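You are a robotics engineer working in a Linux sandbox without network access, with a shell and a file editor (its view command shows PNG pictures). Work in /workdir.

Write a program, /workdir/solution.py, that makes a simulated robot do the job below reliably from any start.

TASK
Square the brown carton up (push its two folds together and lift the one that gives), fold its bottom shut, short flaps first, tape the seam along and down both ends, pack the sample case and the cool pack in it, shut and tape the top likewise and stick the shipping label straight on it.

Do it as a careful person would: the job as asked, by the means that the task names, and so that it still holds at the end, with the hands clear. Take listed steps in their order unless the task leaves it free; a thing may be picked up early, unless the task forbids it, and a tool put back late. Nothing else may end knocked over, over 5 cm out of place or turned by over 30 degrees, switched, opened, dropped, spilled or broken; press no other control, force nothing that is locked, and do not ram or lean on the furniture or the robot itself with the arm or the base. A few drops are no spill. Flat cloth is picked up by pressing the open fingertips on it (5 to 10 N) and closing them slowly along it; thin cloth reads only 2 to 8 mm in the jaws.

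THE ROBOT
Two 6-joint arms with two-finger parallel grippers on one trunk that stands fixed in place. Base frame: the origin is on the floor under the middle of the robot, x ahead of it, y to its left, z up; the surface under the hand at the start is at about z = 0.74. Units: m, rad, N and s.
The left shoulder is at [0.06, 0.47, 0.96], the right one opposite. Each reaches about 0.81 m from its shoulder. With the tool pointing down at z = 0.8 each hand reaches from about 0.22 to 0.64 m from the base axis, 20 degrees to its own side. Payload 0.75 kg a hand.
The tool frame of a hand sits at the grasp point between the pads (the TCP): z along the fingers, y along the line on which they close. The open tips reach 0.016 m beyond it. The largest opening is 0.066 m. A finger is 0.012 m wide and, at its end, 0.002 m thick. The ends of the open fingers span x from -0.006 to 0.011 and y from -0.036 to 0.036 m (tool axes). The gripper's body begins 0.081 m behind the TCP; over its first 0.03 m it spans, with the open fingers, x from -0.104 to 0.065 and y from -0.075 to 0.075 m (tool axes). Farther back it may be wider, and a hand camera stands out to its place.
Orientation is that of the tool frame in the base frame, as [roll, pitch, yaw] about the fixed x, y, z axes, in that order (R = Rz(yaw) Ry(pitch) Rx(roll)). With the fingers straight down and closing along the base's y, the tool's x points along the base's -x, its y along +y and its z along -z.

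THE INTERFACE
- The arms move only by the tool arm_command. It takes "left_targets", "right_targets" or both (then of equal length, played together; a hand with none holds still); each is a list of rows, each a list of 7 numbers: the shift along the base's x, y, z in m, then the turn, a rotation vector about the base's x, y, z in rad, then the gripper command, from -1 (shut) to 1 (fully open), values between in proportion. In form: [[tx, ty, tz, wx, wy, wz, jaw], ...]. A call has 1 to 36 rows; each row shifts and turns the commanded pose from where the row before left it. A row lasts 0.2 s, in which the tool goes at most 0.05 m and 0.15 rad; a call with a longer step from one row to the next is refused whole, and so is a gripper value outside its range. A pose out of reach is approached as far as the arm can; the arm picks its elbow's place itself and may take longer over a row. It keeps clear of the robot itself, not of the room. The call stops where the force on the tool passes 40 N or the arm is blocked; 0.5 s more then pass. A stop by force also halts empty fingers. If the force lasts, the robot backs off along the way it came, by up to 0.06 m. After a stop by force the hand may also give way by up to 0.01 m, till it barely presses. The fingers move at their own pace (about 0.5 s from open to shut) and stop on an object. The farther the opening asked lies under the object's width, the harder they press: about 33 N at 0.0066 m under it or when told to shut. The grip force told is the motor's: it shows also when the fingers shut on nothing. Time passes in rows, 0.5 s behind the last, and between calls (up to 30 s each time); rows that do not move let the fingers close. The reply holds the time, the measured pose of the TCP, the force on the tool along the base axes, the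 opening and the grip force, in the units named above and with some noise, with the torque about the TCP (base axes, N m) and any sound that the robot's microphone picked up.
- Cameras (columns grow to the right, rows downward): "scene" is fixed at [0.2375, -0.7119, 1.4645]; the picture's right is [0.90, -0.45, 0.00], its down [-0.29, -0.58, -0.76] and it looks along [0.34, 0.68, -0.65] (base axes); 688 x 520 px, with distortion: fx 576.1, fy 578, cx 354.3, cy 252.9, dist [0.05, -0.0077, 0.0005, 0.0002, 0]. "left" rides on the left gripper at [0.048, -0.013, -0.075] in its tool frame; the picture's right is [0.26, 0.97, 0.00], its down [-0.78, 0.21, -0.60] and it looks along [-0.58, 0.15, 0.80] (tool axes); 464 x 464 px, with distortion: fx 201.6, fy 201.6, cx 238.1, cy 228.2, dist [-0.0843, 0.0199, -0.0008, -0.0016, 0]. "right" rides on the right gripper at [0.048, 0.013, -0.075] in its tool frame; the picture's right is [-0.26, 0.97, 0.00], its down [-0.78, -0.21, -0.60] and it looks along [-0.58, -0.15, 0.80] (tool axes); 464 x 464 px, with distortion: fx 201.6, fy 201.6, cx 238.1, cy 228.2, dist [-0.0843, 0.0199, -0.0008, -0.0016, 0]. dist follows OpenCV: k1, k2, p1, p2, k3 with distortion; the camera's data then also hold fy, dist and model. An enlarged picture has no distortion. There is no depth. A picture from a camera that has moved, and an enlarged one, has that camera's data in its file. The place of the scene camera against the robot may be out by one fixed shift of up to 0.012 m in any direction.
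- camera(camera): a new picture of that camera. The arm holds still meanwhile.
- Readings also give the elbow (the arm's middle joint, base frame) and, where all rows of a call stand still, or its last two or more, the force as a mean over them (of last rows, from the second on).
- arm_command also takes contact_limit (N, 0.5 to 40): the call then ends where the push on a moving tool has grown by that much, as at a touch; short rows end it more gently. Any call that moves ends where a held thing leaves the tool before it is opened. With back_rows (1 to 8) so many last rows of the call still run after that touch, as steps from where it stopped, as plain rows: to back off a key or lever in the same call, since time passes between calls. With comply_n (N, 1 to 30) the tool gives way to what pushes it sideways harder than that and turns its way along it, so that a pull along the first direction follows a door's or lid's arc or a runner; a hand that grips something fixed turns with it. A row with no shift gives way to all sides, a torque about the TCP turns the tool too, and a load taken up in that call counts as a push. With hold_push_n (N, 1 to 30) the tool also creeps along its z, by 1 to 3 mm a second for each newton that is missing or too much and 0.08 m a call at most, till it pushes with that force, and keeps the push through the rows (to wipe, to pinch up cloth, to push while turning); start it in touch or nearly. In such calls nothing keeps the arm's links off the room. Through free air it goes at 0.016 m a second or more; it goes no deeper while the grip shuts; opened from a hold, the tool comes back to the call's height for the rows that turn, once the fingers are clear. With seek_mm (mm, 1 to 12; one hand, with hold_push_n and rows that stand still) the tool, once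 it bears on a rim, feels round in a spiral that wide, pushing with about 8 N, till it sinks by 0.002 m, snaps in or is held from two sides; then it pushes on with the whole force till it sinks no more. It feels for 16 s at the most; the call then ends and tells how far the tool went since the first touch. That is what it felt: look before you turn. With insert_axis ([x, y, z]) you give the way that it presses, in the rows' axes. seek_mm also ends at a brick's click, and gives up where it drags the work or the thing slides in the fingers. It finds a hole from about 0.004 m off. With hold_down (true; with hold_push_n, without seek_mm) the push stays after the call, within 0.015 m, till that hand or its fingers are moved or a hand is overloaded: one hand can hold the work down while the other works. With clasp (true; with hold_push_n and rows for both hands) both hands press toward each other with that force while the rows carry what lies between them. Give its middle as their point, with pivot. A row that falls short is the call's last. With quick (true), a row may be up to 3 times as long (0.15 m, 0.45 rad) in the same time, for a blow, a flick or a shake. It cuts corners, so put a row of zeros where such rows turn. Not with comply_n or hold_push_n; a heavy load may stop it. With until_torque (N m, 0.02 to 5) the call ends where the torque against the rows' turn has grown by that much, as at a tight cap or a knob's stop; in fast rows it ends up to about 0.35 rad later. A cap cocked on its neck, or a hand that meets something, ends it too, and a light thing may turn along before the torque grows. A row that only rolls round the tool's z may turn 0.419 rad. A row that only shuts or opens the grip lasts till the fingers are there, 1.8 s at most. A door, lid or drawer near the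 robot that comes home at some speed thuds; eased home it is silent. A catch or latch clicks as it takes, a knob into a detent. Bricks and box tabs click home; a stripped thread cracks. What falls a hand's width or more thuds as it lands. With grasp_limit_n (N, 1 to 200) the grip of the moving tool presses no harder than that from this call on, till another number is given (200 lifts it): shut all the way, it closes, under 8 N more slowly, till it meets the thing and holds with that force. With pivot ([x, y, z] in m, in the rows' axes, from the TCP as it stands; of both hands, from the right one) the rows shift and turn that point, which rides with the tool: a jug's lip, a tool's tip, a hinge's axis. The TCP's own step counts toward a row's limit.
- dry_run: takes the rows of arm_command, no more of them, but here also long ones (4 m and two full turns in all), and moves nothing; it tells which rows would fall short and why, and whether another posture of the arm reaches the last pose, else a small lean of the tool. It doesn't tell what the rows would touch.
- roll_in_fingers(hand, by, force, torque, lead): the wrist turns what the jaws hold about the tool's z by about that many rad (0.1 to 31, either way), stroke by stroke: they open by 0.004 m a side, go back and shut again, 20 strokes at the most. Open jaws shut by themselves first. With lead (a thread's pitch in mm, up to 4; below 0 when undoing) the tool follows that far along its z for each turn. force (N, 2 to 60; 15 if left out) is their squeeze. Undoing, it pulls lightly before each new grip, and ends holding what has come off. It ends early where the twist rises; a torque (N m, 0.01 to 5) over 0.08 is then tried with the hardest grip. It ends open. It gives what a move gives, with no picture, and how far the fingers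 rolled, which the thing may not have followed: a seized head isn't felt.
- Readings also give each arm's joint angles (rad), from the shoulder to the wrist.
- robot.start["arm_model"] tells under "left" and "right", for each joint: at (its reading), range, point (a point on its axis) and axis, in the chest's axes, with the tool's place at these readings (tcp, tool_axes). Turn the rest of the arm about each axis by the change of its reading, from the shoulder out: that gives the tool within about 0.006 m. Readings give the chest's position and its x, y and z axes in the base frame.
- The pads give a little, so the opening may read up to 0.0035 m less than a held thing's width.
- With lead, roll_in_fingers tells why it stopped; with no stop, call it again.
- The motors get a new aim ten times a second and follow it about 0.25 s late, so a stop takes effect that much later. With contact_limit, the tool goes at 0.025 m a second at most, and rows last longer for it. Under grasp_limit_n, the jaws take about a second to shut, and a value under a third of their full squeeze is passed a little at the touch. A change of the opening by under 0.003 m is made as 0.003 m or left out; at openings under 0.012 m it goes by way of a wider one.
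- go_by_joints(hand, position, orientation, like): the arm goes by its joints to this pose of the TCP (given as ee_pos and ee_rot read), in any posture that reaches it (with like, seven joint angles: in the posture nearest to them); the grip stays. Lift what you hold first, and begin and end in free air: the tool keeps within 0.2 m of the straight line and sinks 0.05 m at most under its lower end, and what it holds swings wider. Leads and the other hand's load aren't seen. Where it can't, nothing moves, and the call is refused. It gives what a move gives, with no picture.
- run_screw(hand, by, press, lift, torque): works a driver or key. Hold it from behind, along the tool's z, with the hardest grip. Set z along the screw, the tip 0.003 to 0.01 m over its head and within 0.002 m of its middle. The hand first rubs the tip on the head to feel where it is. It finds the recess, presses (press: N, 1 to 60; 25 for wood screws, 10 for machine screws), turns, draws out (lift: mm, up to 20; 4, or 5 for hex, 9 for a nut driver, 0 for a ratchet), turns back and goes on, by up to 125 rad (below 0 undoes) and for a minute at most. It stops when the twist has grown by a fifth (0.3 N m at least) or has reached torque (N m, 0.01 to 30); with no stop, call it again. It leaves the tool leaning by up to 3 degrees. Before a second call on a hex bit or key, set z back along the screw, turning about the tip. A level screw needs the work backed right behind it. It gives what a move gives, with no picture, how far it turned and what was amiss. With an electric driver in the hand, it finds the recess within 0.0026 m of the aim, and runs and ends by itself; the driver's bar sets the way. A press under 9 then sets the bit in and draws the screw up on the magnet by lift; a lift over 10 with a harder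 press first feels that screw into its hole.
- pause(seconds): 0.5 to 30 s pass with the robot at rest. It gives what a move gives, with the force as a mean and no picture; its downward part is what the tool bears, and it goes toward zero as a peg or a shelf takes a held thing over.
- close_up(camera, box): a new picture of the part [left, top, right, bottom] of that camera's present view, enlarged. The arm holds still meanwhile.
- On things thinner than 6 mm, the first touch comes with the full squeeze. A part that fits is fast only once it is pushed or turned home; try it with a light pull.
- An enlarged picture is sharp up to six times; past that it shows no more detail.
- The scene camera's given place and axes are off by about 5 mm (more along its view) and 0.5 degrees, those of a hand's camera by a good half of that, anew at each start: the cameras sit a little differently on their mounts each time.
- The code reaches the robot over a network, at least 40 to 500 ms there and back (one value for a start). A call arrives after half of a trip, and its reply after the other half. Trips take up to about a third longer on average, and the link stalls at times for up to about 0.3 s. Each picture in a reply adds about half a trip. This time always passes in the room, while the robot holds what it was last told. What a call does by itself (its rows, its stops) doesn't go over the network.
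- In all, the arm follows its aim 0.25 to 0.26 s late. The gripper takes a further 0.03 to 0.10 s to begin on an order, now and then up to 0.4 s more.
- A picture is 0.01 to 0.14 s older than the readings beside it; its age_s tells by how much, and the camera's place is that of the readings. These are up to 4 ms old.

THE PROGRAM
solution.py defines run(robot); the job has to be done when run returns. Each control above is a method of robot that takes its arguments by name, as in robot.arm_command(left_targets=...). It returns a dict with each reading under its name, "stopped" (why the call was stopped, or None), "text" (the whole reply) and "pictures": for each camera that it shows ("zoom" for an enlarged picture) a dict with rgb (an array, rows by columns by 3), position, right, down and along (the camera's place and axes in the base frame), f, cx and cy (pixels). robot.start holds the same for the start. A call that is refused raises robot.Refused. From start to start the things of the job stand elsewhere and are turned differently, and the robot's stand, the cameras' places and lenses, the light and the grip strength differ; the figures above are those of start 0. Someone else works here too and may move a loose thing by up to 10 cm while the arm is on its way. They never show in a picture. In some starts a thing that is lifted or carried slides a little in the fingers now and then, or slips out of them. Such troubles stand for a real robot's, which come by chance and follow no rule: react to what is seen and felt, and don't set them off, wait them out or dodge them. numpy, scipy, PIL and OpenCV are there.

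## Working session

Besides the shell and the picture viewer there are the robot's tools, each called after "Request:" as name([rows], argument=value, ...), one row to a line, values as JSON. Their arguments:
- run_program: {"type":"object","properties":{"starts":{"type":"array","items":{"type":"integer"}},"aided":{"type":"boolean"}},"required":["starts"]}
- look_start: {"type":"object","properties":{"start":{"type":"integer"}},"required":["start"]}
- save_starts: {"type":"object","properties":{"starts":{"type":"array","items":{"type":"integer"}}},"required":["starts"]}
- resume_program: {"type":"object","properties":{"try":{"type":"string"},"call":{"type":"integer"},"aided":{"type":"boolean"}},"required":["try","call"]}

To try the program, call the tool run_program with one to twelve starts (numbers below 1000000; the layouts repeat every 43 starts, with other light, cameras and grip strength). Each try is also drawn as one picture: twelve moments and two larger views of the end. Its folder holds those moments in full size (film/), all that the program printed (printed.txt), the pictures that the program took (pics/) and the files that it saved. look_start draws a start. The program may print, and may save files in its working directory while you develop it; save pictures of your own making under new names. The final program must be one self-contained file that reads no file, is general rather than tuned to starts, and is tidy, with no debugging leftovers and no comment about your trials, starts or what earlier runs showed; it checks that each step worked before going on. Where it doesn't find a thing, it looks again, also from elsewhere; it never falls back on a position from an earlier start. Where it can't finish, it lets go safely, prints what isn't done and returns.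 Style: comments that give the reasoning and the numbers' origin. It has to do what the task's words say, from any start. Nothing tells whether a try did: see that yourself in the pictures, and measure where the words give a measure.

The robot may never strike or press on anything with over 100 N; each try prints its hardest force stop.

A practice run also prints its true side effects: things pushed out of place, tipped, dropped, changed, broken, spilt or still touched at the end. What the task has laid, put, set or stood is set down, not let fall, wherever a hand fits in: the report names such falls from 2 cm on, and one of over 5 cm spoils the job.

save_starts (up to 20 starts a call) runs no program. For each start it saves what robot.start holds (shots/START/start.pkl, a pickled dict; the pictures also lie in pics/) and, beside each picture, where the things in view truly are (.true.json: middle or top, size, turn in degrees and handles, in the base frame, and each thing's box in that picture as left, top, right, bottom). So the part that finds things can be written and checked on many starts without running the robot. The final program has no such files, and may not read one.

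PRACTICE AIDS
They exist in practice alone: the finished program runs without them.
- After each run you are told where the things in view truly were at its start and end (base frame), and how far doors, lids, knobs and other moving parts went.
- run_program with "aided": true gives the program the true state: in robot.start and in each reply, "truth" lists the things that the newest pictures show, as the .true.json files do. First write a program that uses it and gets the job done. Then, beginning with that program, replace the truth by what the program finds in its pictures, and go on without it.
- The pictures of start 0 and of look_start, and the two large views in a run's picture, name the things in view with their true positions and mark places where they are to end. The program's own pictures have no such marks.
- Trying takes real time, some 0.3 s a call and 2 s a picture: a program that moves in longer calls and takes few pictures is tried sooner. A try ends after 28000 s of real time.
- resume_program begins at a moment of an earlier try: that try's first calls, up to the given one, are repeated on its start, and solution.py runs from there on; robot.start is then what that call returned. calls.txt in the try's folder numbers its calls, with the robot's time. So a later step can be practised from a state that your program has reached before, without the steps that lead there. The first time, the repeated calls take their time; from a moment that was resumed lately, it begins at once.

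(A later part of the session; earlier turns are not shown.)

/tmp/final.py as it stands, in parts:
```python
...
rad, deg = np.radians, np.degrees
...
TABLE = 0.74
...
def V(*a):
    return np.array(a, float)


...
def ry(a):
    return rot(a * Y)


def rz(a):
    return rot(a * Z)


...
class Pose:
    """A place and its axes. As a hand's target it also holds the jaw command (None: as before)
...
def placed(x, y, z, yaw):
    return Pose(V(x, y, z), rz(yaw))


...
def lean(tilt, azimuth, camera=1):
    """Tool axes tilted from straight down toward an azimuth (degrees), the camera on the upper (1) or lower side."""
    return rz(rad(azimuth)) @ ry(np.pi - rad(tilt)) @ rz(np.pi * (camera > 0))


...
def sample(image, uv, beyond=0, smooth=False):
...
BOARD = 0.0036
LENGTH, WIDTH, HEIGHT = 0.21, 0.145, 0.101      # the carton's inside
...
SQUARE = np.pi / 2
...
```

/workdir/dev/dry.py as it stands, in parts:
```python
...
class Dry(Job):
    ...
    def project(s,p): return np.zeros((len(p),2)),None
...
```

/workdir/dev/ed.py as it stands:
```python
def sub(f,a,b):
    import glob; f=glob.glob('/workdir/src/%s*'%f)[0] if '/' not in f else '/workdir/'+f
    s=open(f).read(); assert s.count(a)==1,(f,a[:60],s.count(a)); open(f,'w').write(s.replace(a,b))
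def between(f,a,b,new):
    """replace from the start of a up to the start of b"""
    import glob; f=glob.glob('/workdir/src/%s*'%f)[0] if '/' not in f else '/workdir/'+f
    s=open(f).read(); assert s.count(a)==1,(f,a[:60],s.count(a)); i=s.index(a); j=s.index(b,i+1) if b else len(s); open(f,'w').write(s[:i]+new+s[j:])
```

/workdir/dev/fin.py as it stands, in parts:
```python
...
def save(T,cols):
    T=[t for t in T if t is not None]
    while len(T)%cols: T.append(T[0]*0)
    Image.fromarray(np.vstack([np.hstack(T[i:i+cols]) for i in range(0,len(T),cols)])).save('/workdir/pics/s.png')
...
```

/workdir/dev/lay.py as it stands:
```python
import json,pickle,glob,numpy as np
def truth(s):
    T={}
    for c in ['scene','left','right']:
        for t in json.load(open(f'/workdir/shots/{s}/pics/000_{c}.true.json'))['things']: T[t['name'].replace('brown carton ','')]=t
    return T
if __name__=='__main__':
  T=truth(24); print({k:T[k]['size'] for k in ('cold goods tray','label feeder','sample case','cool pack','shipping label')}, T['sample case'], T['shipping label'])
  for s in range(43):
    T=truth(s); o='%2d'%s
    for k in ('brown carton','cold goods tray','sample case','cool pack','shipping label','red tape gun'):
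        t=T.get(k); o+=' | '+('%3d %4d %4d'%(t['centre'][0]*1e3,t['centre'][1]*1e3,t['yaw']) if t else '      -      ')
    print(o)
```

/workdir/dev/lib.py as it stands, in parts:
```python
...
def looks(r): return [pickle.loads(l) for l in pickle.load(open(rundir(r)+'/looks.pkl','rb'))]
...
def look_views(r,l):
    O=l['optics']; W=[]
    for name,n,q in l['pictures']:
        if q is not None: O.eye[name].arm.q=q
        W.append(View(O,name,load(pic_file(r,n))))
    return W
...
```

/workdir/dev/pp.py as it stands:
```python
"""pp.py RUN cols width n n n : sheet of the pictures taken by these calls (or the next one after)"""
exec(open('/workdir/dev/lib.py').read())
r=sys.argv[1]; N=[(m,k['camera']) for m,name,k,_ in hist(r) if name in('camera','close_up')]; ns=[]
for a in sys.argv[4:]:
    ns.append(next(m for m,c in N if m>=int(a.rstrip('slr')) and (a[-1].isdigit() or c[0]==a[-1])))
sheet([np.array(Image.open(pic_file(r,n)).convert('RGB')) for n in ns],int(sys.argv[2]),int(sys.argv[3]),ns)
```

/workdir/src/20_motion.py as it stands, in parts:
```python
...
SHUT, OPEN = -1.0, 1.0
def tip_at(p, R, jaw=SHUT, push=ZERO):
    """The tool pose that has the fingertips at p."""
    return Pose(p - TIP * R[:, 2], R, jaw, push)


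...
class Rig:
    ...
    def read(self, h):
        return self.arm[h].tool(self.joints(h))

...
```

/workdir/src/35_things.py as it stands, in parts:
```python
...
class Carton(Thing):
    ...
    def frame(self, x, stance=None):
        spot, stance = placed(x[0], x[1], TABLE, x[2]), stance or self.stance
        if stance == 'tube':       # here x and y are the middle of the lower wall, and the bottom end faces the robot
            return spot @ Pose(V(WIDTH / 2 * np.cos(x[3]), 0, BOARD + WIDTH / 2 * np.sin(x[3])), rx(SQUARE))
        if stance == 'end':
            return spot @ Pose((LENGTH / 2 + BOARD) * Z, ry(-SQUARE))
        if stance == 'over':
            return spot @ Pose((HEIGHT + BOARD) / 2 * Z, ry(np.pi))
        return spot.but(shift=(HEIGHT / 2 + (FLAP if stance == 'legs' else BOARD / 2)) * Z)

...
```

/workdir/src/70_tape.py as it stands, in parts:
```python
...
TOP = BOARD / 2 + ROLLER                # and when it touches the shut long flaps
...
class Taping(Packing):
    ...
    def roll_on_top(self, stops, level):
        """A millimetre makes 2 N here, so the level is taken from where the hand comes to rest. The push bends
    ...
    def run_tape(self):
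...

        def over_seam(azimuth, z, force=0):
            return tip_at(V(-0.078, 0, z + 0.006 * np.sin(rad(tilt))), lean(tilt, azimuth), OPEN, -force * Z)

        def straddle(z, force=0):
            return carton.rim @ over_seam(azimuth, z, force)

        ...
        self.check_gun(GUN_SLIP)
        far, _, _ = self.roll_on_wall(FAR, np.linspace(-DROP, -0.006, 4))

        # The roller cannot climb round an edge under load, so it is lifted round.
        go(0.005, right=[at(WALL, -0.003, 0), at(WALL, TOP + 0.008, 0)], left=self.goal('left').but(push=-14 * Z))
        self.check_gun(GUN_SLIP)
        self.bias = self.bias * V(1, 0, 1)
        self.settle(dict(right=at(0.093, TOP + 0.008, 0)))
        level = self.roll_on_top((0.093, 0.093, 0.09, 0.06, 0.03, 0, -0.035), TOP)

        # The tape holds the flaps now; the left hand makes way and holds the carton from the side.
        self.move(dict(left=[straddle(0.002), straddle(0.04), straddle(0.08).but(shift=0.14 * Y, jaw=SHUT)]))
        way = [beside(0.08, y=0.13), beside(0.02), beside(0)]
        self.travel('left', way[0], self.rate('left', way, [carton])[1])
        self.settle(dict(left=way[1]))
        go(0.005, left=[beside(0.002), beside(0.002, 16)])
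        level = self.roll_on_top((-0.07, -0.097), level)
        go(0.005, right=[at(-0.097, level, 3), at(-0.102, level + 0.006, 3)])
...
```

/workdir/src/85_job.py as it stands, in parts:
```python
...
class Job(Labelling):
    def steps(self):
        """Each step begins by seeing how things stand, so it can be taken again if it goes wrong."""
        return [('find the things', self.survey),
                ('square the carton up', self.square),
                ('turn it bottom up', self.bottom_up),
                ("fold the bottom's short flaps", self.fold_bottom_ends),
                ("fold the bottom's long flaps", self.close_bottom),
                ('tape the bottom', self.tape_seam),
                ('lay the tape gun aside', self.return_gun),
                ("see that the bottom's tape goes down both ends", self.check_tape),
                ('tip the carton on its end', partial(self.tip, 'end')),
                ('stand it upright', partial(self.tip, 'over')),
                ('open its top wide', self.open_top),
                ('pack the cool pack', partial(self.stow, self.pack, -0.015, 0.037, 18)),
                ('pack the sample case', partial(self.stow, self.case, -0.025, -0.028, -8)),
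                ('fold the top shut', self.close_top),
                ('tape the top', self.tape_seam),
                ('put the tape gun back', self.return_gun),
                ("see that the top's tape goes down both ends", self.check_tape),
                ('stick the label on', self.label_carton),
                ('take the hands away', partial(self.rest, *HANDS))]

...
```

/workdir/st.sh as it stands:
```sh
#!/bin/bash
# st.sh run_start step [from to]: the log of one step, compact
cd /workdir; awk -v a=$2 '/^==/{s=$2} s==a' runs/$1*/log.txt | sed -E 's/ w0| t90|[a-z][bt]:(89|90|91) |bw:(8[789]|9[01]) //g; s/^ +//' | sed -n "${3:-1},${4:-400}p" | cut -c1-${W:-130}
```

View /workdir/pics/s.png

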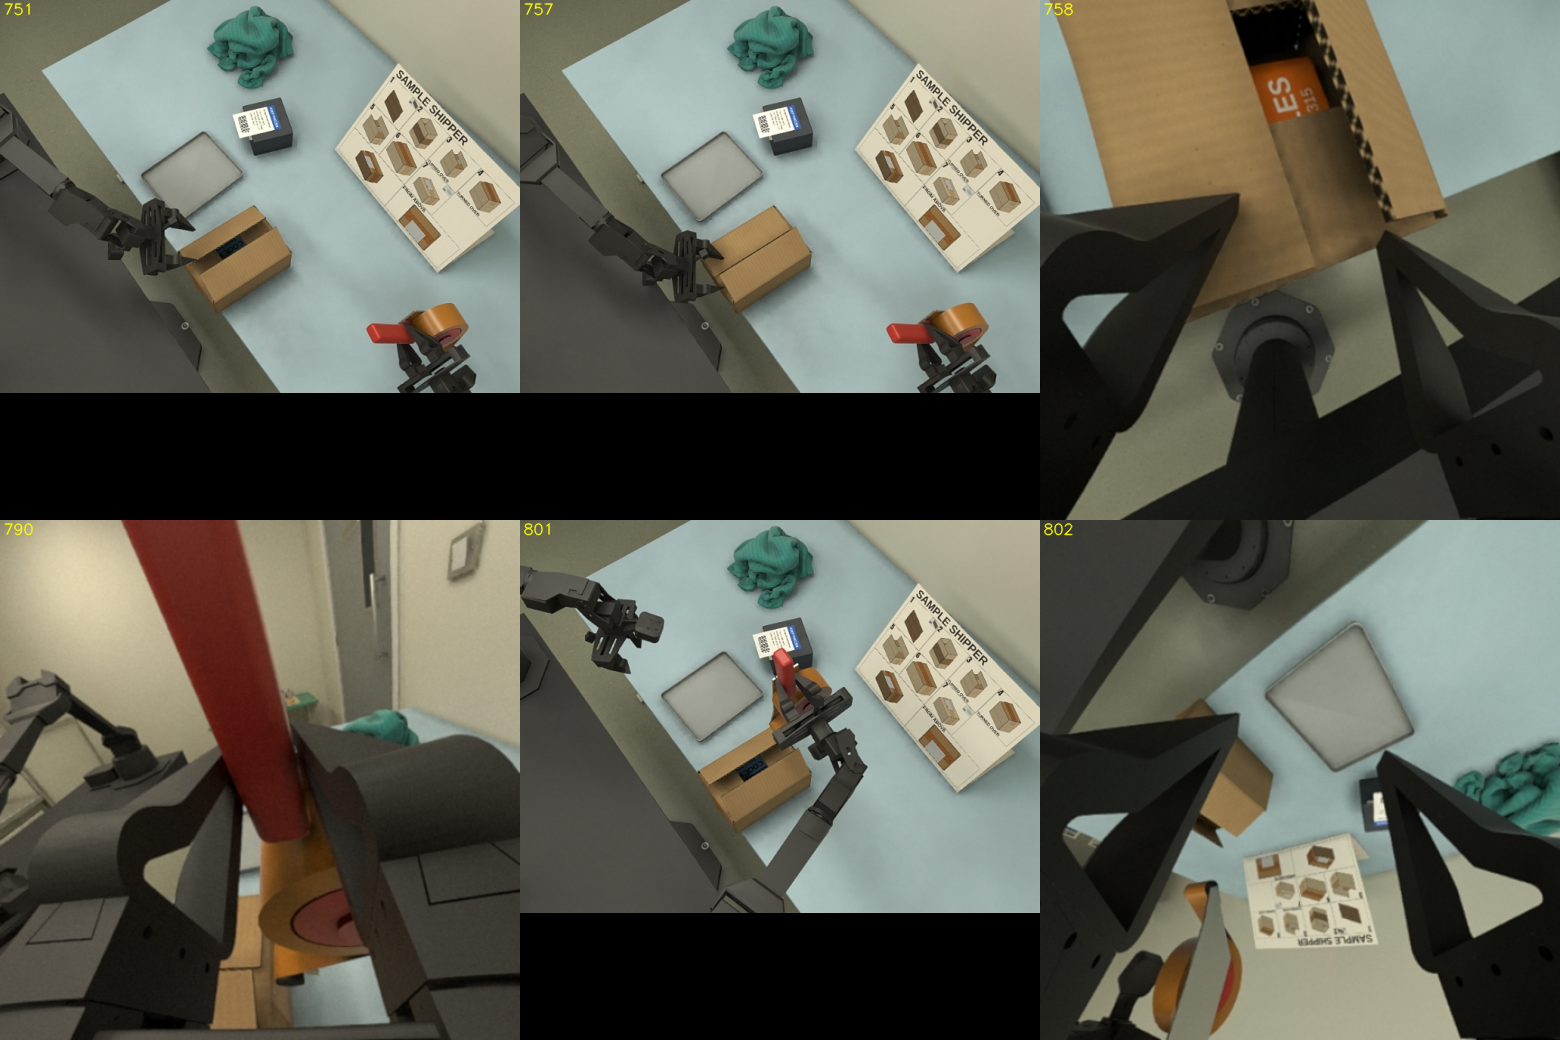

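```bash
cd /workdir && python3 dev/pp.py 110_start3100 3 520 898s 911r 915r 969r 985s 1000s; W=150 ./st.sh 110_start3100 14 | grep -n -A22 '^\[969\]' | cut -c1-120 | sed -E 's/C\[.*//'
```

```text
191:[969] MISSED tape gun rs 0.37/87 0.21/13 0.22/16 0.61/89 
192-JUMP tape gun [-158 41]
193:[969] saw tape gun r 0.46/59 0.95/57 [361 -429] 137 e[-137 119 2] -3.1
194-[972] MISSED tape gun rs 0.57/114 0.58/116 0.50/3 0.60/3 
195-[973] mv |r[414 -454 816] e[0 1 -2] F[3 0 -2] w48 
196-[974] mv |r[415 -456 821] e[1 0 3] F[5 0 -2] w48 
197-[975] mv |r[415 -456 819] e[1 -1 1] F[0 0 1] w48 
198-[976] mv |r[414 -456 806] e[-1 -1 -1] F[1 0 2] w48 
199-[977] mv |r[414 -456 795] e[-1 -1 -1] F[1 0 3] w48 
200-[978] mv |r[413 -456 784] e[-1 -1 0] F[1 0 2] w48 
201-[979] mv |r[413 -456 772] e[-1 -1 -1] F[0 0 2] w48 
202-[980] mv |r[413 -456 772] e[-1 -1 -1] F[0 -1 2] w48 
203-[981] mv |r[414 -454 773] e[0 1 0] F[-4 0 0] w48 
204-[982] mv |r[414 -454 774] e[0 1 1] F[-4 1 1] w22 
205-[983] mv |r[415 -454 775] e[1 1 0] F[-1 0 -3] w22 
206-[984] mv |r[423 -467 776] e[3 4 1] F[-3 2 2] w22 
207-[985] mv |r[426 -483 775] e[1 2 0] F[-2 1 2] w22 
208-[986] mv |r[427 -496 775] e[1 0 0] F[-2 1 3] w22 
209-[987] mv |r[427 -504 775] e[0 -1 0] F[0 0 2] w22 
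210-[988] mv |r[427 -508 776] e[0 -1 1] F[-1 0 3] w22 
211-[989] mv |r[427 -510 775] e[-1 -2 0] F[-1 0 2] w22 
212-[990] mv |r[429 -508 776] e[0 -3 1] F[-4 -1 0] w22 
213-[991] mv |r[434 -501 776] e[1 -1 1] F[-4 0 1] w22 
214-[992] mv |r[438 -492 775] e[0 0 0] F[-4 -2 2] w22 
215-[993] mv |r[440 -486 773] e[-8 -3 -2] F[-10 -3 2] w22 
```

View /workdir/pics/s.png

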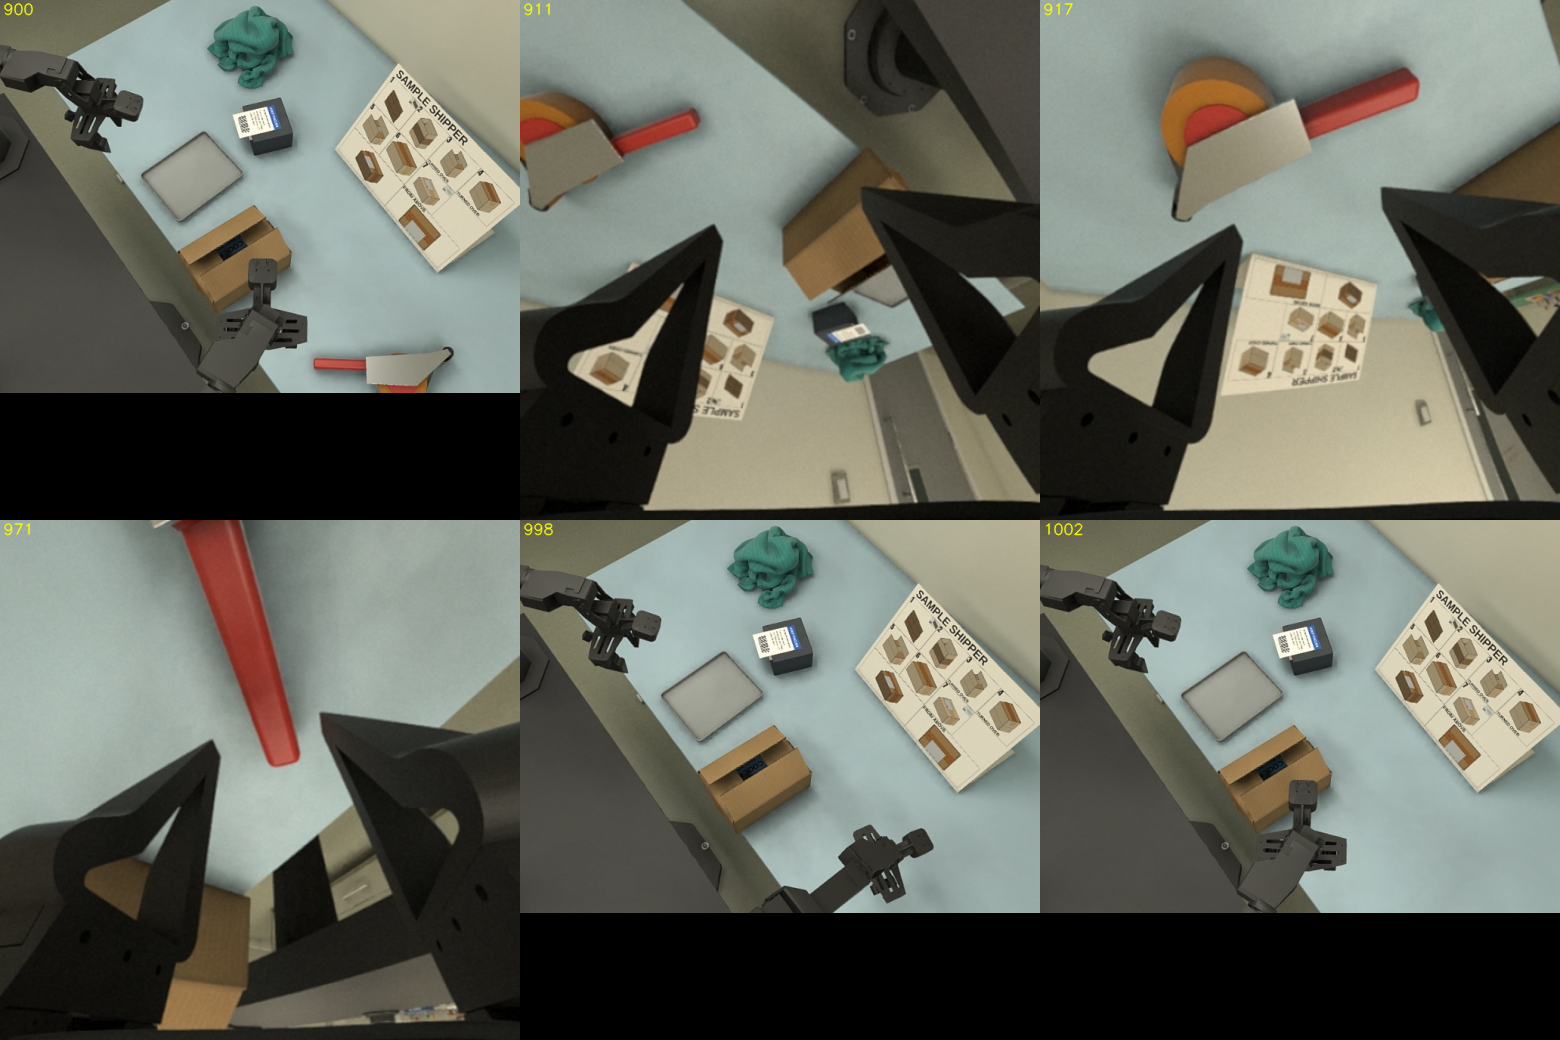

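```bash
cd /workdir
for r in runs/110_* runs/096_*; do awk -v r=${r:14} '/^==/{s=$2" "$3" "$4" "$5} /approach \{.l.: \(-[234]/{az=$3; n=0; on=1} on&&/mv \|l/{last=$0} on&&/saw carton/{on=0; sub(/w6[0-9].*C\[/,"C[",last); print r,s,az,last}' $r/log.txt | sed -E 's/ w0| t90|[a-z][bt]:(8[789]|90|91|92) |bw:[0-9]+ //g; s/tape the//; s/ +/ /g' | cut -c1-125; done; cat src/10_math.py | sed -n 60,120p
```

```text
3097 5 bottom (-28, [220] mv |l[300 -126 931] e[-1 1 0] F[0 4 20] C[382 -206 864] y-2 bt:3 
3097 14 top (-28, [634] mv |l[303 -130 861] e[-1 1 0] F[0 4 20] C[387 -214 792] y177 
3099 5 bottom (-28, [220] mv |l[300 -125 929] e[-3 0 -2] F[-1 1 19] C[384 -203 864] y-2 bt:2 ft:-1 rb:93 
3099 14 top (-28, [647] mv |l[292 -123 859] e[-5 0 -2] F[-1 -3 20] C[380 -207 792] y175 
3100 5 bottom (-28, [258] mv |l[307 -125 932] e[-2 0 1] F[0 0 21] C[393 -203 864] y-2 bt:3 rb:93 
3100 14 top (-28, [756] mv |l[297 -129 859] e[-9 -1 -2] F[-2 4 20] C[393 -213 792] y176 ft:53 
3100 14 top (-28, [846] mv |l[296 -129 859] e[-9 -2 -2] F[-3 3 22] C[393 -213 792] y176 ft:54 
3103 5 bottom (-28, [245] mv |l[299 -127 930] e[-2 0 -1] F[0 -3 18] C[386 -205 864] y-1 bt:3 
3104 5 bottom (-28, [224] mv |l[308 -125 930] e[-3 0 -1] F[0 -2 20] C[389 -201 864] y-3 bt:4 
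3111 5 bottom (-28, [218] mv |l[302 -127 930] e[-2 -1 -1] F[1 2 18] C[385 -203 864] y-2 lb:93 rb:93 
3111 14 top (-28, [610] mv |l[297 -126 859] e[-2 0 -2] F[0 -2 20] C[382 -209 792] y176 
3117 5 bottom (-28, [192] mv |l[300 -124 932] e[-2 0 1] F[0 4 20] C[384 -204 864] y-2 bt:1 lb:93 
3117 14 top (-28, [627] mv |l[297 -134 861] e[-3 -2 0] F[1 -6 18] C[385 -217 792] y177 
3125 5 bottom (-28, [243] mv |l[300 -122 930] e[-3 0 -1] F[0 -4 21] C[383 -208 864] y-4 bt:3 lt:1 rb:93 
3125 14 top (-28, [651] mv |l[294 -127 859] e[-4 -1 -2] F[-1 2 20] C[384 -216 792] y175 
3126 5 bottom (-28, [228] mv |l[302 -124 928] e[-2 0 -3] F[1 -6 20] C[385 -208 864] y-2 
3126 14 top (-28, [639] mv |l[294 -119 858] e[-4 2 -2] F[1 -3 16] C[380 -213 792] y175 
3130 5 bottom (-28, [198] mv |l[300 -126 930] e[-3 1 -1] F[0 -2 20] C[386 -206 864] y-3 bt:3 
3130 13 fold the top (-26, [560] mv |l[316 -102 834] e[4 3 -5] F[2 -4 21] C[383 -211 792] y176 bt:-61 ft:-37 lt:143 rt:119 
3130 14 top (-28, [626] mv |l[293 -127 859] e[-4 -1 -2] F[0 4 18] C[382 -211 792] y176 
3131 5 bottom (-28, [254] mv |l[297 -123 928] e[-4 0 -3] F[1 0 19] C[383 -202 864] y-3 bt:3 
3131 14 top (-28, [816] mv |l[293 -126 859] e[-5 -1 -2] F[1 -3 17] C[381 -210 792] y175 
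3132 5 bottom (-28, [259] mv |l[302 -124 930] e[-3 0 -1] F[0 -1 19] C[385 -213 864] y-3 bt:1 lb:93 rb:93 
3132 14 top (-28, [671] mv |l[299 -125 858] e[0 0 -3] F[0 -3 19] C[385 -217 792] y176 
1094 5 bottom (-28, [221] mv |l[298 -120 929] e[-2 1 -2] F[0 -2 18] C[378 -203 864] y-3 bt:3 
1094 12 fold the top (-26, [573] mv |l[319 -99 834] e[8 5 -5] F[4 -5 24] C[382 -212 793] y176 bt:-63 ft:-35 lt:140 rt:119 
1094 13 top (-28, [637] mv |l[296 -126 859] e[-3 -1 -1] F[0 -1 17] C[380 -212 792] y176 
1100 5 bottom (-28, [243] mv |l[302 -123 929] e[-1 0 -2] F[0 2 19] C[381 -204 864] y-4 bt:1 lb:93 rb:93 
1100 13 top (-28, [654] mv |l[303 -139 859] e[-2 -1 -2] F[2 -8 20] C[389 -220 792] y179 
2022 5 bottom (-28, [197] mv |l[303 -125 929] e[-1 0 -2] F[1 -2 20] C[385 -205 864] y-2 lb:93 
2022 13 top (-28, [613] mv |l[296 -129 859] e[-3 -1 -2] F[0 1 19] C[382 -214 792] y176 
2023 5 bottom (-28, [201] mv |l[310 -122 931] e[-4 -1 -1] F[0 1 18] C[394 -203 864] y-3 bt:3 lb:93 rb:93 
2023 13 top (-28, [632] mv |l[311 -126 861] e[-2 0 0] F[-3 6 22] C[396 -212 792] y176 
2024 5 bottom (-28, [232] mv |l[304 -123 929] e[-3 0 -3] F[0 3 19] C[388 -201 864] y-3 bt:3 
2025 5 bottom (-28, [230] mv |l[302 -125 931] e[-4 1 -1] F[0 -2 17] C[390 -206 864] y-2 bt:4 lb:93 
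2031 5 bottom (-28, [220] mv |l[302 -123 931] e[-1 0 0] F[-2 5 19] C[383 -204 864] y-3 bt:1 lb:93 
2031 13 top (-28, [625] mv |l[296 -129 861] e[-2 -1 0] F[-1 2 19] C[383 -214 792] y176 
2059 5 bottom (-28, [244] mv |l[299 -122 929] e[-2 0 -2] F[0 -3 20] C[379 -206 864] y-4 bt:1 
2059 13 top (-28, [634] mv |l[298 -127 859] e[-1 -1 -1] F[0 -2 18] C[380 -215 792] y175 
2061 5 bottom (-28, [231] mv |l[297 -125 930] e[-4 1 -2] F[-1 4 18] C[377 -207 864] y-4 ft:-1 
2061 13 top (-28, [634] mv |l[299 -128 860] e[-2 -2 -1] F[1 -4 21] C[381 -213 792] y176 
    return (a + period / 2) % period - period / 2


def frame(z, x=None, y=None):
    """Axes with the given z, and x (or y) as near to the given one as possible."""
    z = unit(z)
    if x is None:
        x = np.cross(y, z)
    x = unit(x - z * (x @ z))
    return np.column_stack([x, np.cross(z, x), z])


class Pose:
    """A place and its axes. As a hand's target it also holds the jaw command (None: as before)
    and the force with which the hand is to push."""

    def __init__(self, p, R, jaw=None, push=ZERO):
        self.p, self.R, self.jaw, self.push = np.asarray(p, float), R, jaw, push

    def __matmul__(self, o):
        if isinstance(o, Pose):
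            return Pose(self.p + self.R @ o.p, self.R @ o.R, o.jaw, self.R @ o.push)
        return self.p + np.asarray(o, float) @ self.R.T

    def inv(self):
        return Pose(-self.R.T @ self.p, self.R.T)

    def but(self, shift=ZERO, jaw=None, push=None):
        return Pose(self.p + shift, self.R, self.jaw if jaw is None else jaw, self.push if push is None else push)

    def toward(self, o, f):
        return Pose(self.p + f * (o.p - self.p), rot(f * rotvec(o.R @ self.R.T)) @ self.R, o.jaw,
                    self.push + f * (o.push - self.push))

    @property
    def yaw(self):
        return float(np.arctan2(self.R[1, 0], self.R[0, 0]))


def placed(x, y, z, yaw):
    return Pose(V(x, y, z), rz(yaw))


def nudged(d):
    """A small shift and turn, given as six numbers."""
    return Pose(d[:3], rot(d[3:]))


def lean(tilt, azimuth, camera=1):
    """Tool axes tilted from straight down toward an azimuth (degrees), the camera on the upper (1) or lower side."""
    return rz(rad(azimuth)) @ ry(np.pi - rad(tilt)) @ rz(np.pi * (camera > 0))


def dense(way, parts=3):
    return [a.toward(b, k / parts) for a, b in zip(way, way[1:]) for k in range(parts)] + [way[-1]]


def jaw_for(width):
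    return 2 * width / 0.066 - 1
```

```bash
cd /workdir && python3 - <<'E'
exec(open('/workdir/dev/ed.py').read())
sub('35',"""        if stance == 'end':
            return spot @ Pose((LENGTH / 2 + BOARD) * Z, ry(-SQUARE))""","""        if stance == 'end':        # it leans by as much as it is out of square
            return spot @ Pose((LENGTH / 2 + BOARD) * Z, ry(-SQUARE) @ rz(SQUARE - x[3]))""")
sub('70',"""        def over_seam(azimuth, z, force=0):
            return tip_at(V(-0.078, 0, z + 0.006 * np.sin(rad(tilt))), lean(tilt, azimuth), OPEN, -force * Z)
""","""        def over_seam(azimuth, z, force=0):
            # The nearer finger comes down 17 mm inside the end of its flap.
            x = -0.0845 - 0.033 * np.sin(rad(azimuth))
            return tip_at(V(x, 0, z + 0.006 * np.sin(rad(tilt))), lean(tilt, azimuth), OPEN, -force * Z)
""")
sub('70',"""        level = self.roll_on_top((0.093, 0.093, 0.09, 0.06, 0.03, 0, -0.035), TOP)
""","""        level = self.roll_on_top((0.093, 0.093, 0.09, 0.06, 0.03, 0, -0.057 - 0.066 * np.sin(rad(azimuth))), TOP)
""")
E
grep -n -A12 "^def tip_at\|^def touching\|^def leading_corner" src/20_motion.py | head -40; ls runs/108_start3023/film; ls runs/108_start3023/pics | grep png | sort -n | tail -130 | head -30 | tr '\n' ' '; cat dev/x4.py
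```

```text
18:def tip_at(p, R, jaw=SHUT, push=ZERO):
19-    """The tool pose that has the fingertips at p."""
20-    return Pose(p - TIP * R[:, 2], R, jaw, push)
21-
22-
23:def leading_corner(R, normal):
24-    """The corner of the fingertips that meets a surface first. They reach 9 mm toward the camera."""
25-    return min((x * R[:, 0] for x in (-0.0012, 0.0088)), key=lambda corner: corner @ normal)
26-
27-
28:def touching(p, normal, R, jaw=SHUT, push=ZERO):
29-    """The tool pose that has the fingertips over p, their leading corner on a surface through p."""
30-    return tip_at(p - normal * (leading_corner(R, normal) @ normal), R, jaw, push)
31-
32-
33-def flipped(q):
34-    """The other posture of the wrist that gives the same pose."""
35-    return wrap(q * V(1, 1, 1, 1, -1, 1) + V(0, 0, 0, np.pi, 0, np.pi))
36-
37-
38-class Arm:
39-    """Kinematics of one arm, and what it was last told."""
40-
00_0s.png
01_1058s.png
02_1301s.png
03_1631s.png
04_1786s.png
05_1872s.png
06_1925s.png
07_1993s.png
08_2057s.png
09_2131s.png
10_2159s.png
11_2177s.png
815_scene.png 816_left.png 817_right.png 820_right.png 822_scene.png 824_right.png 826_scene.png 828_left.png 831_right.png 833_scene.png 835_left.png 838_right.png 840_scene.png 842_left.png 845_right.png 847_scene.png 849_left.png 851_scene.png 853_right.png 855_scene.png 857_right.png 859_scene.png 860_scene.png 861_left.png 862_right.png 864_left.png 867_right.png 869_scene.png 870_left.png 871_right.png # drop test: the gun is let go at some row of its way back
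_call=DJob.call
def _dropping(s,name,**k):
    if name=='arm_command' and getattr(s,'fuse',None) is not None and 'right_targets' in k:
        rows=k['right_targets']
        if s.fuse<len(rows):
            rows=rows[:s.fuse+3]+[[0.]*6+[-1.]]*2
            for r in rows[s.fuse:s.fuse+2]: r[6]=0.
            s.fuse=None; _call(s,name,right_targets=rows); s.arm['right'].drag*=0; s.trim('right'); s.pause(2); s.pic(); s.pic('left')
            print('DROP at',mm(s.read('right')@s.arm['right'].point)); raise Trouble('dropped')
        s.fuse-=len(rows)
    return _call(s,name,**k)
DJob.call=_dropping
def where(b):
    t=b.T['red tape gun']; return '%s yaw%d tilt%d handle%s'%(mm(t['centre']),t['yaw'],t['tilt'],mm(V(*t['handles'][0])-t['centre']))
def extra(b):
    g=np.random.default_rng(int(abs(b.carton.x[0])*1e7))
    for k in range(DROPS):
        b.take_gun(); b.bias=ZERO
        b.travel('right',b.gun_at(-.15,-.05,30).but(shift=.13*Z))
        b.fuse=int(g.integers(2,26)); print('## drop',k,'fuse',b.fuse,'call',b.n)
        try: b.return_gun()
        except Trouble as e:
            b.recover(); b.pic(); b.pic('right'); print('## LIES',where(b))
            ok=False
            for _ in range(2):
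                try: b.return_gun(); ok=True; break
                except Trouble as e: print('Could not:',e); b.recover()
            print('## BACK' if ok else '## LOST',where(b),b.n)
            if not ok: break
        b.fuse=None
DROPS=4
```

View /workdir/runs/108_start3023/film.png

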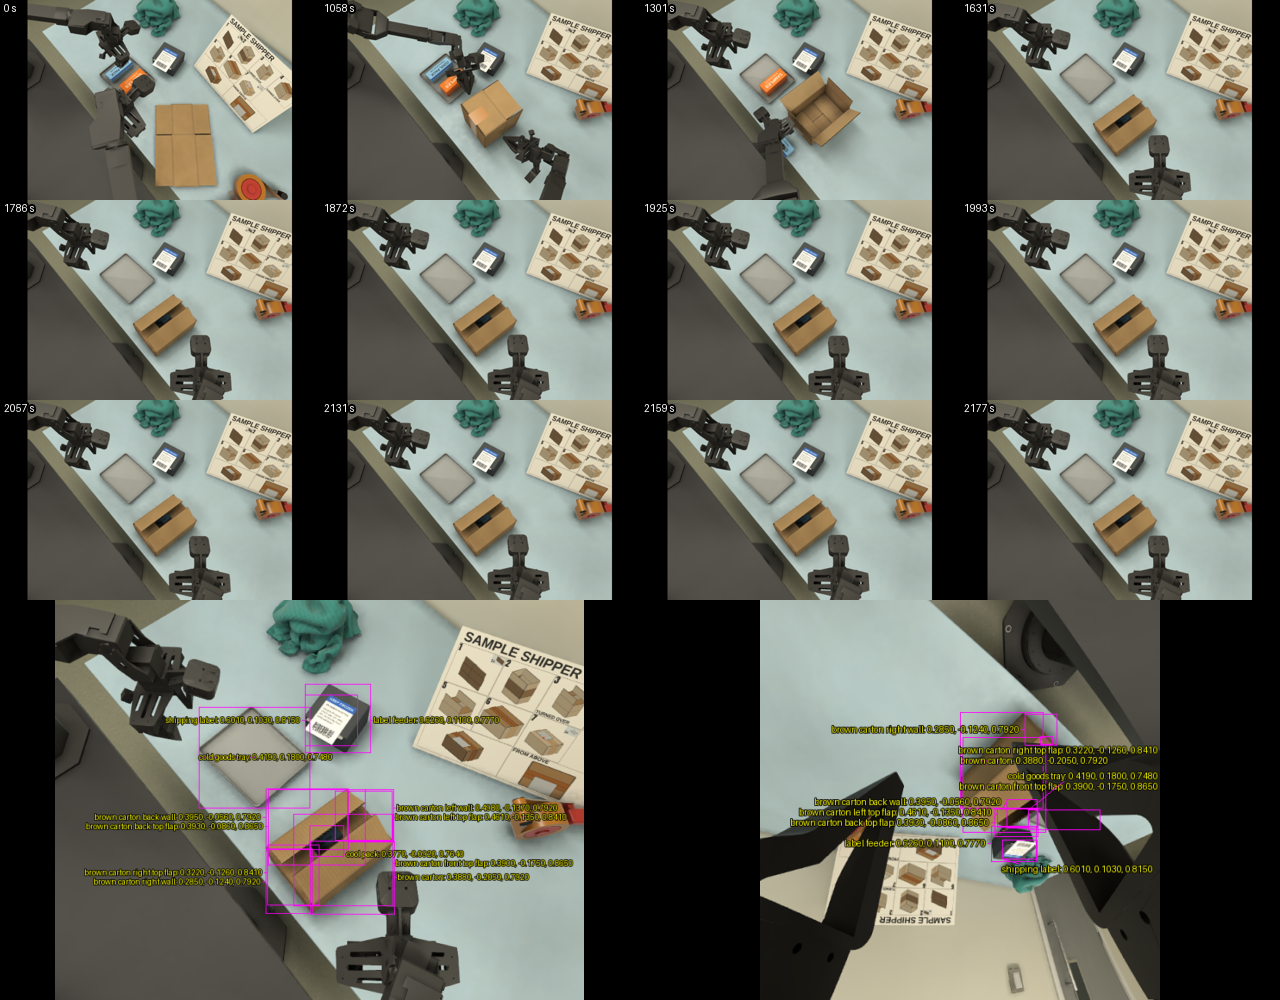

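```bash
cd /workdir && cat > /tmp/a.py <<'E'
exec(open('/workdir/dev/lib.py').read())
r='110_start3100'; L=looks(r)
S=[l for l in L if 905<l['n']<970 and l['thing'].name=='tape gun']
print([(l['n'],len(l['pictures'])) for l in S])
l=[l for l in S if l['n']>=917][0]; print(l['T'].get('red tape gun'))
W=look_views(r,l); w=[w for w in W if w.eye.name=='right'][0]
t=l['T']['red tape gun']; G=placed(*t['centre'][:2],0,rad(t['yaw']))
ims=[]
for z in (TABLE+.058,TABLE+.045):
    u,v=np.meshgrid(np.arange(-.2,.2,.0005),np.arange(.1,-.1,-.0005)); P=G@np.stack([u,v,0*u+z],-1).reshape(-1,3)
    uv,_=w.project(P); im=(sample(w.rgb,uv,smooth=True)*175).clip(0,255).astype(np.uint8).reshape(u.shape+(3,)).copy()
    for k in range(0,800,40): im[:,k]=im[:,k]//2 if k!=400 else 255
    for k in range(0,400,40): im[k]=im[k]//2 if k!=200 else 255
    ims.append(im)
Image.fromarray(np.vstack(ims)).save('/workdir/pics/s.png')
E
python3 /tmp/a.py; sed -n 1,17p src/20_motion.py; sed -n 1,200p dev/debug.py | cut -c1-170
```

```text
[(911, 3), (915, 2), (915, 1), (919, 2), (919, 1), (926, 3), (926, 1), (926, 1), (933, 3), (933, 1), (933, 1), (940, 3), (940, 1), (940, 1), (944, 2), (944, 1), (948, 2), (948, 1), (952, 2), (952, 1), (965, 3), (969, 2), (969, 1)]
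{'name': 'red tape gun', 'centre': [0.498, -0.548, 0.767], 'size': [0.307, 0.125, 0.058], 'yaw': -40.0, 'tilt': 176, 'foot_top_z': [0.727, 0.808], 'handles': [[0.438, -0.474, 0.761]]}
# ---------------------------------------------------------------- the arms

# Link lengths as robot.start['arm_model'] gives them; with all joints at zero the arm points straight up.
UPPER, ELBOW_OFFSET, FOREARM, HAND = 0.3, 0.0595, 0.3, 0.1998
# The elbow is kept from stretching, as the joints' friction then reads as a force that stops the arm.
Q_LOW = V(-3.05, -1.81, 0.8, -3.05, -1.83, -3.05)
Q_HIGH = V(3.05, 1.22, 3.10, 3.05, 2.19, 3.05)
# How far each joint trails its aim, measured as command less reading: by friction (rad), by the arm's own
# weight (rad per m of lever) and under a load (rad per N m). The shoulder's friction grows with what it bears.
FRICTION = V(0.002, 0.001, 0.0085, 0.0045, 0.0045, 0.0035)
LOAD_FRICTION = V(0, 0.72, 0, 0, 0, 0)
SAG = V(0, 0.036, 0.029, 0.08, 0.06, 0)
GIVE = V(0.015, 0.0042, 0.0042, 0.025, 0.008, 0.08)
TIP = 0.016
SHUT, OPEN = -1.0, 1.0



# ======== debug harness
import sys, pickle, time, types, os, io, traceback
np.set_printoptions(precision=3, suppress=True, linewidth=200)
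_m=sys.modules.setdefault('sol',types.ModuleType('sol'))
def _register():
    for k,v in list(globals().items()):
        if isinstance(v,type) and k[0].isupper() and v.__module__==Pose.__module__ and k!='Rotation': setattr(_m,k,v)
    for v in list(vars(_m).values()):
        if isinstance(v,type): v.__module__='sol'
def mm(v): return re.sub(r' +',' ',str(np.round(np.asarray(v)*1e3).astype(int))).replace('[ ','[')
def ints(v): return re.sub(r' +',' ',str(np.round(np.asarray(v)).astype(int))).replace('[ ','[')
NAMES={'carton':'brown carton','tape gun':'red tape gun'}
class DJob(Job):
    verbose=False; moved=None
    def __init__(s,robot):
        s.n=0; s.T={}; s.fresh={}; s.npic=0; s.hist=[]; s.note(robot.start); super().__init__(robot)
    def note(s,r):
        if r.get('truth') is not None and (r.get('truth') or not s.fresh):
            s.fresh={t['name'].replace('brown carton ',''):t for t in r['truth']}; s.T.update(s.fresh)
    def state(s): return {k:v for k,v in s.__dict__.items() if k not in('robot','hist','verbose')}|{'reply':{k:v for k,v in s.reply.items() if k!='pictures'}}
    def call(s,name,**k):
        r=super().call(name,**k); s.n+=1; s.note(r)
        s.hist.append((s.n,name,k,{a:b for a,b in r.items() if a not in('pictures','truth')}))
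        if name in('camera','close_up'): s.npic+=1
        why=(r.get('stopped') or '')+' '.join(l for l in r['text'].split('\n') if 'out of reach' in l)
        if why and 'as was asked' not in why: print('  STOP',s.n,why[:160])
        for l in r['text'].split('\n'):
            if 'heard' in l and 'rip' not in l: print('  [%d]'%s.n,l[:100])
        return r
    def move(s,ways,*a,**k):
        r=super().move(ways,*a,**k)
        if s.verbose and k.get('step')!=.048: s.show('mv',['right'] if 'right' in ways and s.arm['right'].held else list(ways))
        return r
    def errors(s,thing):
        t=s.T.get(NAMES.get(thing.name,thing.name))
        if not t: return ''
        if thing is s.carton:
            if thing.stance=='tube': return 'e%s %.1f'%(mm(thing.x[:2]-t['centre'][:2]),deg(wrap(thing.x[2]-rad(t['yaw']))))+' | '+s.flaps()
            try: l,r=[V(*s.T[k+' wall']['centre']) for k in HANDS]
            except KeyError: return ''
            return 'e%s %.1f'%(mm(thing.pose.p-(l+r)/2),deg(wrap(thing.x[2]-np.arctan2(*(r-l)[1::-1]),np.pi)))+' | '+s.flaps()
        return 'e%s %.1f'%(mm(thing.pose.p-t['centre']),deg(wrap(thing.x[2]-rad(t['yaw']+90*(thing is s.label)),np.pi)))
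    def flaps(s):
        o=''
        for k,t in sorted(s.T.items()):
            if 'now' in t and abs(t['now'])>=1 and k not in ('right wall','left wall'): o+=''.join(w[0] for w in k.split()[:2])+':%d '%(t['now'] if k!='back wall' else 18
        return o
    def measure(s,thing,views,*a,**k):
        t=s.T.get(NAMES.get(thing.name,thing.name))
        if t and thing.seen and thing is not s.carton and norm(thing.x[:2]-t['centre'][:2])>.03: s.moved!=thing.name and setattr(s,'moved',thing.name) is None and print('
        x0=thing.x.copy(); was=thing.seen
        FITS.clear(); t0=time.process_time(); ok=super().measure(thing,views,*a,**k); f=FITS[-1] if FITS else None
        x=thing.x
        if ok and was and norm(x[:2]-x0[:2])>.03: print('  JUMP',thing.name,mm(x[:2]-x0[:2]))
        print('  [%d] %s %s %s'%(s.n,'saw' if ok else 'MISSED',thing.name,''.join(w.eye.name[0] for w in views)),' '.join('%.2f/%d'%(f.share,f.met) for f in FITS),
              (mm(x[:2])+' %.0f '%deg(x[2])+(ints(deg(x[3:8]))+' ' if thing is s.carton else '')+s.errors(thing)) if ok else '')
        LOOKS.append(pickle.dumps(dict(n=s.n,ok=ok,thing=thing,fit=f,pictures=[(w.eye.name,w.n,w.q) for w in views],optics=s.optics,T=s.T)))
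        return ok
    def view(s,name):
        w=super().view(name); w.n=s.n; return w
    def rate(s,h,way,skip=(),bend=None):
        r=super().rate(h,way,skip,bend); s.last_rate=getattr(s,'last_rate',[])[-30:]+[r[0]]; return r
    def approach(s,thing,origin,cameras=CAMERAS,bend=None,**o):
        c=super().approach(thing,origin,cameras,bend,**o)
        print('  approach',{h[0]:(k,int(100*s.rate(h,[origin()@p for p in o[h][k]],[thing],bend)[0])) for h,k in c.items()}); return c
    def roller(s):
        a=s.arm['right']; T=s.read('right'); G=T@a.held[1].inv(); K=s.carton.rim
        o='est%s s%.0f'%(mm(K.inv()@(G@Gun.roller)),deg(np.arctan2(G.R[0,0],-G.R[2,0])))
        g=s.fresh.get('red tape gun')
        try:
            c=V(*g['centre']); d=unit(V(*g['handles'][0])-c); w=-T.R[:,2]; w=unit(w-d*(w@d)); e=np.cross(w,d); u=-.984*d+.178*e; v=-.178*d-.984*e
            l,r=[V(*s.T[k+' wall']['centre']) for k in HANDS]; Kt=Pose((l+r)/2+HEIGHT/2*Z,K.R)
            o+=' true%s s%.0f'%(mm(Kt.inv()@(c+Gun.roller[0]*u+Gun.roller[1]*v)),deg(np.arctan2(u[0],-u[2])))+' o%.0f/%.0f'%(deg(np.arcsin(u@K.R[:,1])),deg(np.arcsin(G.R[
        except (KeyError,TypeError): pass
        return o+' T%.2f w%.0f'%(s.twist('right'),1e3*s.width('right'))
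    def measure_held(s,h,*a,**k):
        ok=super().measure_held(h,*a,**k); f=FITS[-1]; th,g=s.arm[h].held
        print('  [%d] held %.2f/%d d%s %s'%(s.n,f.share,f.met,mm(f.x[:3]),ints(deg(f.x[3:]))),s.roller() if th is s.gun else ''); return ok
    def see_label(s,e,*a):
        r=super().see_label(e,*a); f=FITS[-1]; print('  [%d] LABEL %.2f/%d'%(s.n,f.share,f.met),mm(f.x[:3]),deg(f.x[3:]).round(1),'dyaw %.1f'%deg(r.yaw-e.yaw) if r else '
    def roll_on_wall(s,*a):
        n=len(s.hist); r=super().roll_on_wall(*a); print('  [%d] WALL %.1f tw%.0f sh%s rips%d b%s'%(s.n,r[0],r[1],mm(r[2]),sum('rip' in l for x in s.hist[n:] for l in x[3
    def find_wall(s,*a):
        r=super().find_wall(*a); print('  [%d] FOUND idle%.2f'%(s.n,r),s.roller()); return r
    def lacks_tape(s,wall):
        r=super().lacks_tape(wall); print('  [%d] END'%s.n,'NF'[wall],'BARE' if r else 'taped'); return r
    def recover(s):
        print('  RETRY',s.n,np.round(getattr(s,'last_rate',[])[-4:],2)); s.show(); s.pic(); v=s.verbose; s.verbose=False; super().recover(); s.verbose=v
    def pic(s,cam='scene'): return s.call('camera',camera=cam)['pictures'][cam]
    def zoom_at(s,p,half=0.2):
        c=SCENE[0]; d=np.asarray(p)-c['position']; z=d@c['along']
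        u=c['cx']+c['f']*(d@c['right'])/z; v=c['cy']+c['f']*(d@c['down'])/z; w=half*c['f']/z
        try: s.call('close_up',camera='scene',box=[int(b) for b in (max(0,u-w*1.33),max(0,v-w),min(688,u+w*1.33),min(520,v+w))])
        except s.robot.Refused: pass
    def show(s,tag='',hands=HANDS):
        o='  [%d] %s'%(s.n,tag)
        if hands==['right'] and s.arm['right'].held and s.arm['right'].held[0] is s.gun: return print(o,s.roller(),'rip'*s.heard('rip'))
        for h in hands:
            r=s.read(h); g=s.goal(h); o+=' |%s%s e%s F%s w%.0f'%(h[0],mm(r.p),mm(r.p-g.p),ints(s.reply[h+'_contact_force']),1e3*s.width(h))
        c=s.fresh.get('brown carton')
        print(o,('C%s y%d t%s '%(mm(c['centre']),c['yaw'],c['tilt'])+s.flaps()) if c else '')
FITS=[]; LOOKS=[]; SCENE=[]
_fit=Fit.__init__
def _init(self,*a,**k): _fit(self,*a,**k); FITS.append(self)
Fit.__init__=_init
RESUME=None; UNTIL=99; VERBOSE=(); SNAP=(6,8,9,12,13,15,18)
def before(b): pass
def midway(b,n,jaws):
    b.n=n; b.reply=b.robot.start; b.note(b.robot.start)
    for h,j in zip(HANDS,jaws): b.arm[h].goal=b.arm[h].goal.but(jaw=j)
    b.trim(*HANDS)
def extra(b): pass
def run(robot):
    cv2.setNumThreads(1); sys.stdout=open('log.txt','w',buffering=1); _register(); states={}; first=0
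    if RESUME:
        old=pickle.load(open(f'/workdir/runs/{RESUME[0]}/states.pkl','rb')); first=RESUME[1]
        states={k:v for k,v in old.items() if k=='scene' or k<first}; SCENE.append(old['scene'])
        b=DJob.__new__(DJob); b.__dict__.update(pickle.loads(old[first])); b.robot=robot; b.hist=[]; b.npic=0; b.fixtures=ROOM+b.fixtures[-1:]
    else:
        b=DJob(robot); SCENE.append({k:v for k,v in robot.start['pictures']['scene'].items() if k!='rgb'})
    states['scene']=SCENE[0]; t0=time.time()
    try:
        before(b)
        for i,(what,step) in enumerate(b.steps()):
            if i<first: continue
            states[i]=pickle.dumps(b.state()); print('== %d %s (call %d, t %.0f, real %.0f)'%(i,what,b.n,b.reply['t'],time.time()-t0))
            if i>=UNTIL: break
            b.verbose=i in VERBOSE
            if not b.attempt(what,step) and (step not in(b.return_gun,b.check_tape) or b.arm['right'].held): b.verbose=False; b.give_up(); raise Trouble('gave up')
            b.verbose=False
            if i in SNAP: b.zoom_at(b.carton.pose.p,.15)
        else:
            states[i+1]=pickle.dumps(b.state()); print('== %d ALL DONE (call %d, t %.0f, real %.0f)'%(i+1,b.n,b.reply['t'],time.time()-t0))
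        extra(b)
    except Trouble as e:
        print('TROUBLE',b.n,e,np.round(getattr(b,'last_rate',[])[-6:],2)); b.show(); b.pic(); b.pic('left'); b.pic('right')
    except Exception: print('CRASH',traceback.format_exc()[-900:])
    finally:
        pickle.dump(b.hist,open('hist.pkl','wb')); pickle.dump(states,open('states.pkl','wb')); pickle.dump(LOOKS,open('looks.pkl','wb'))
```

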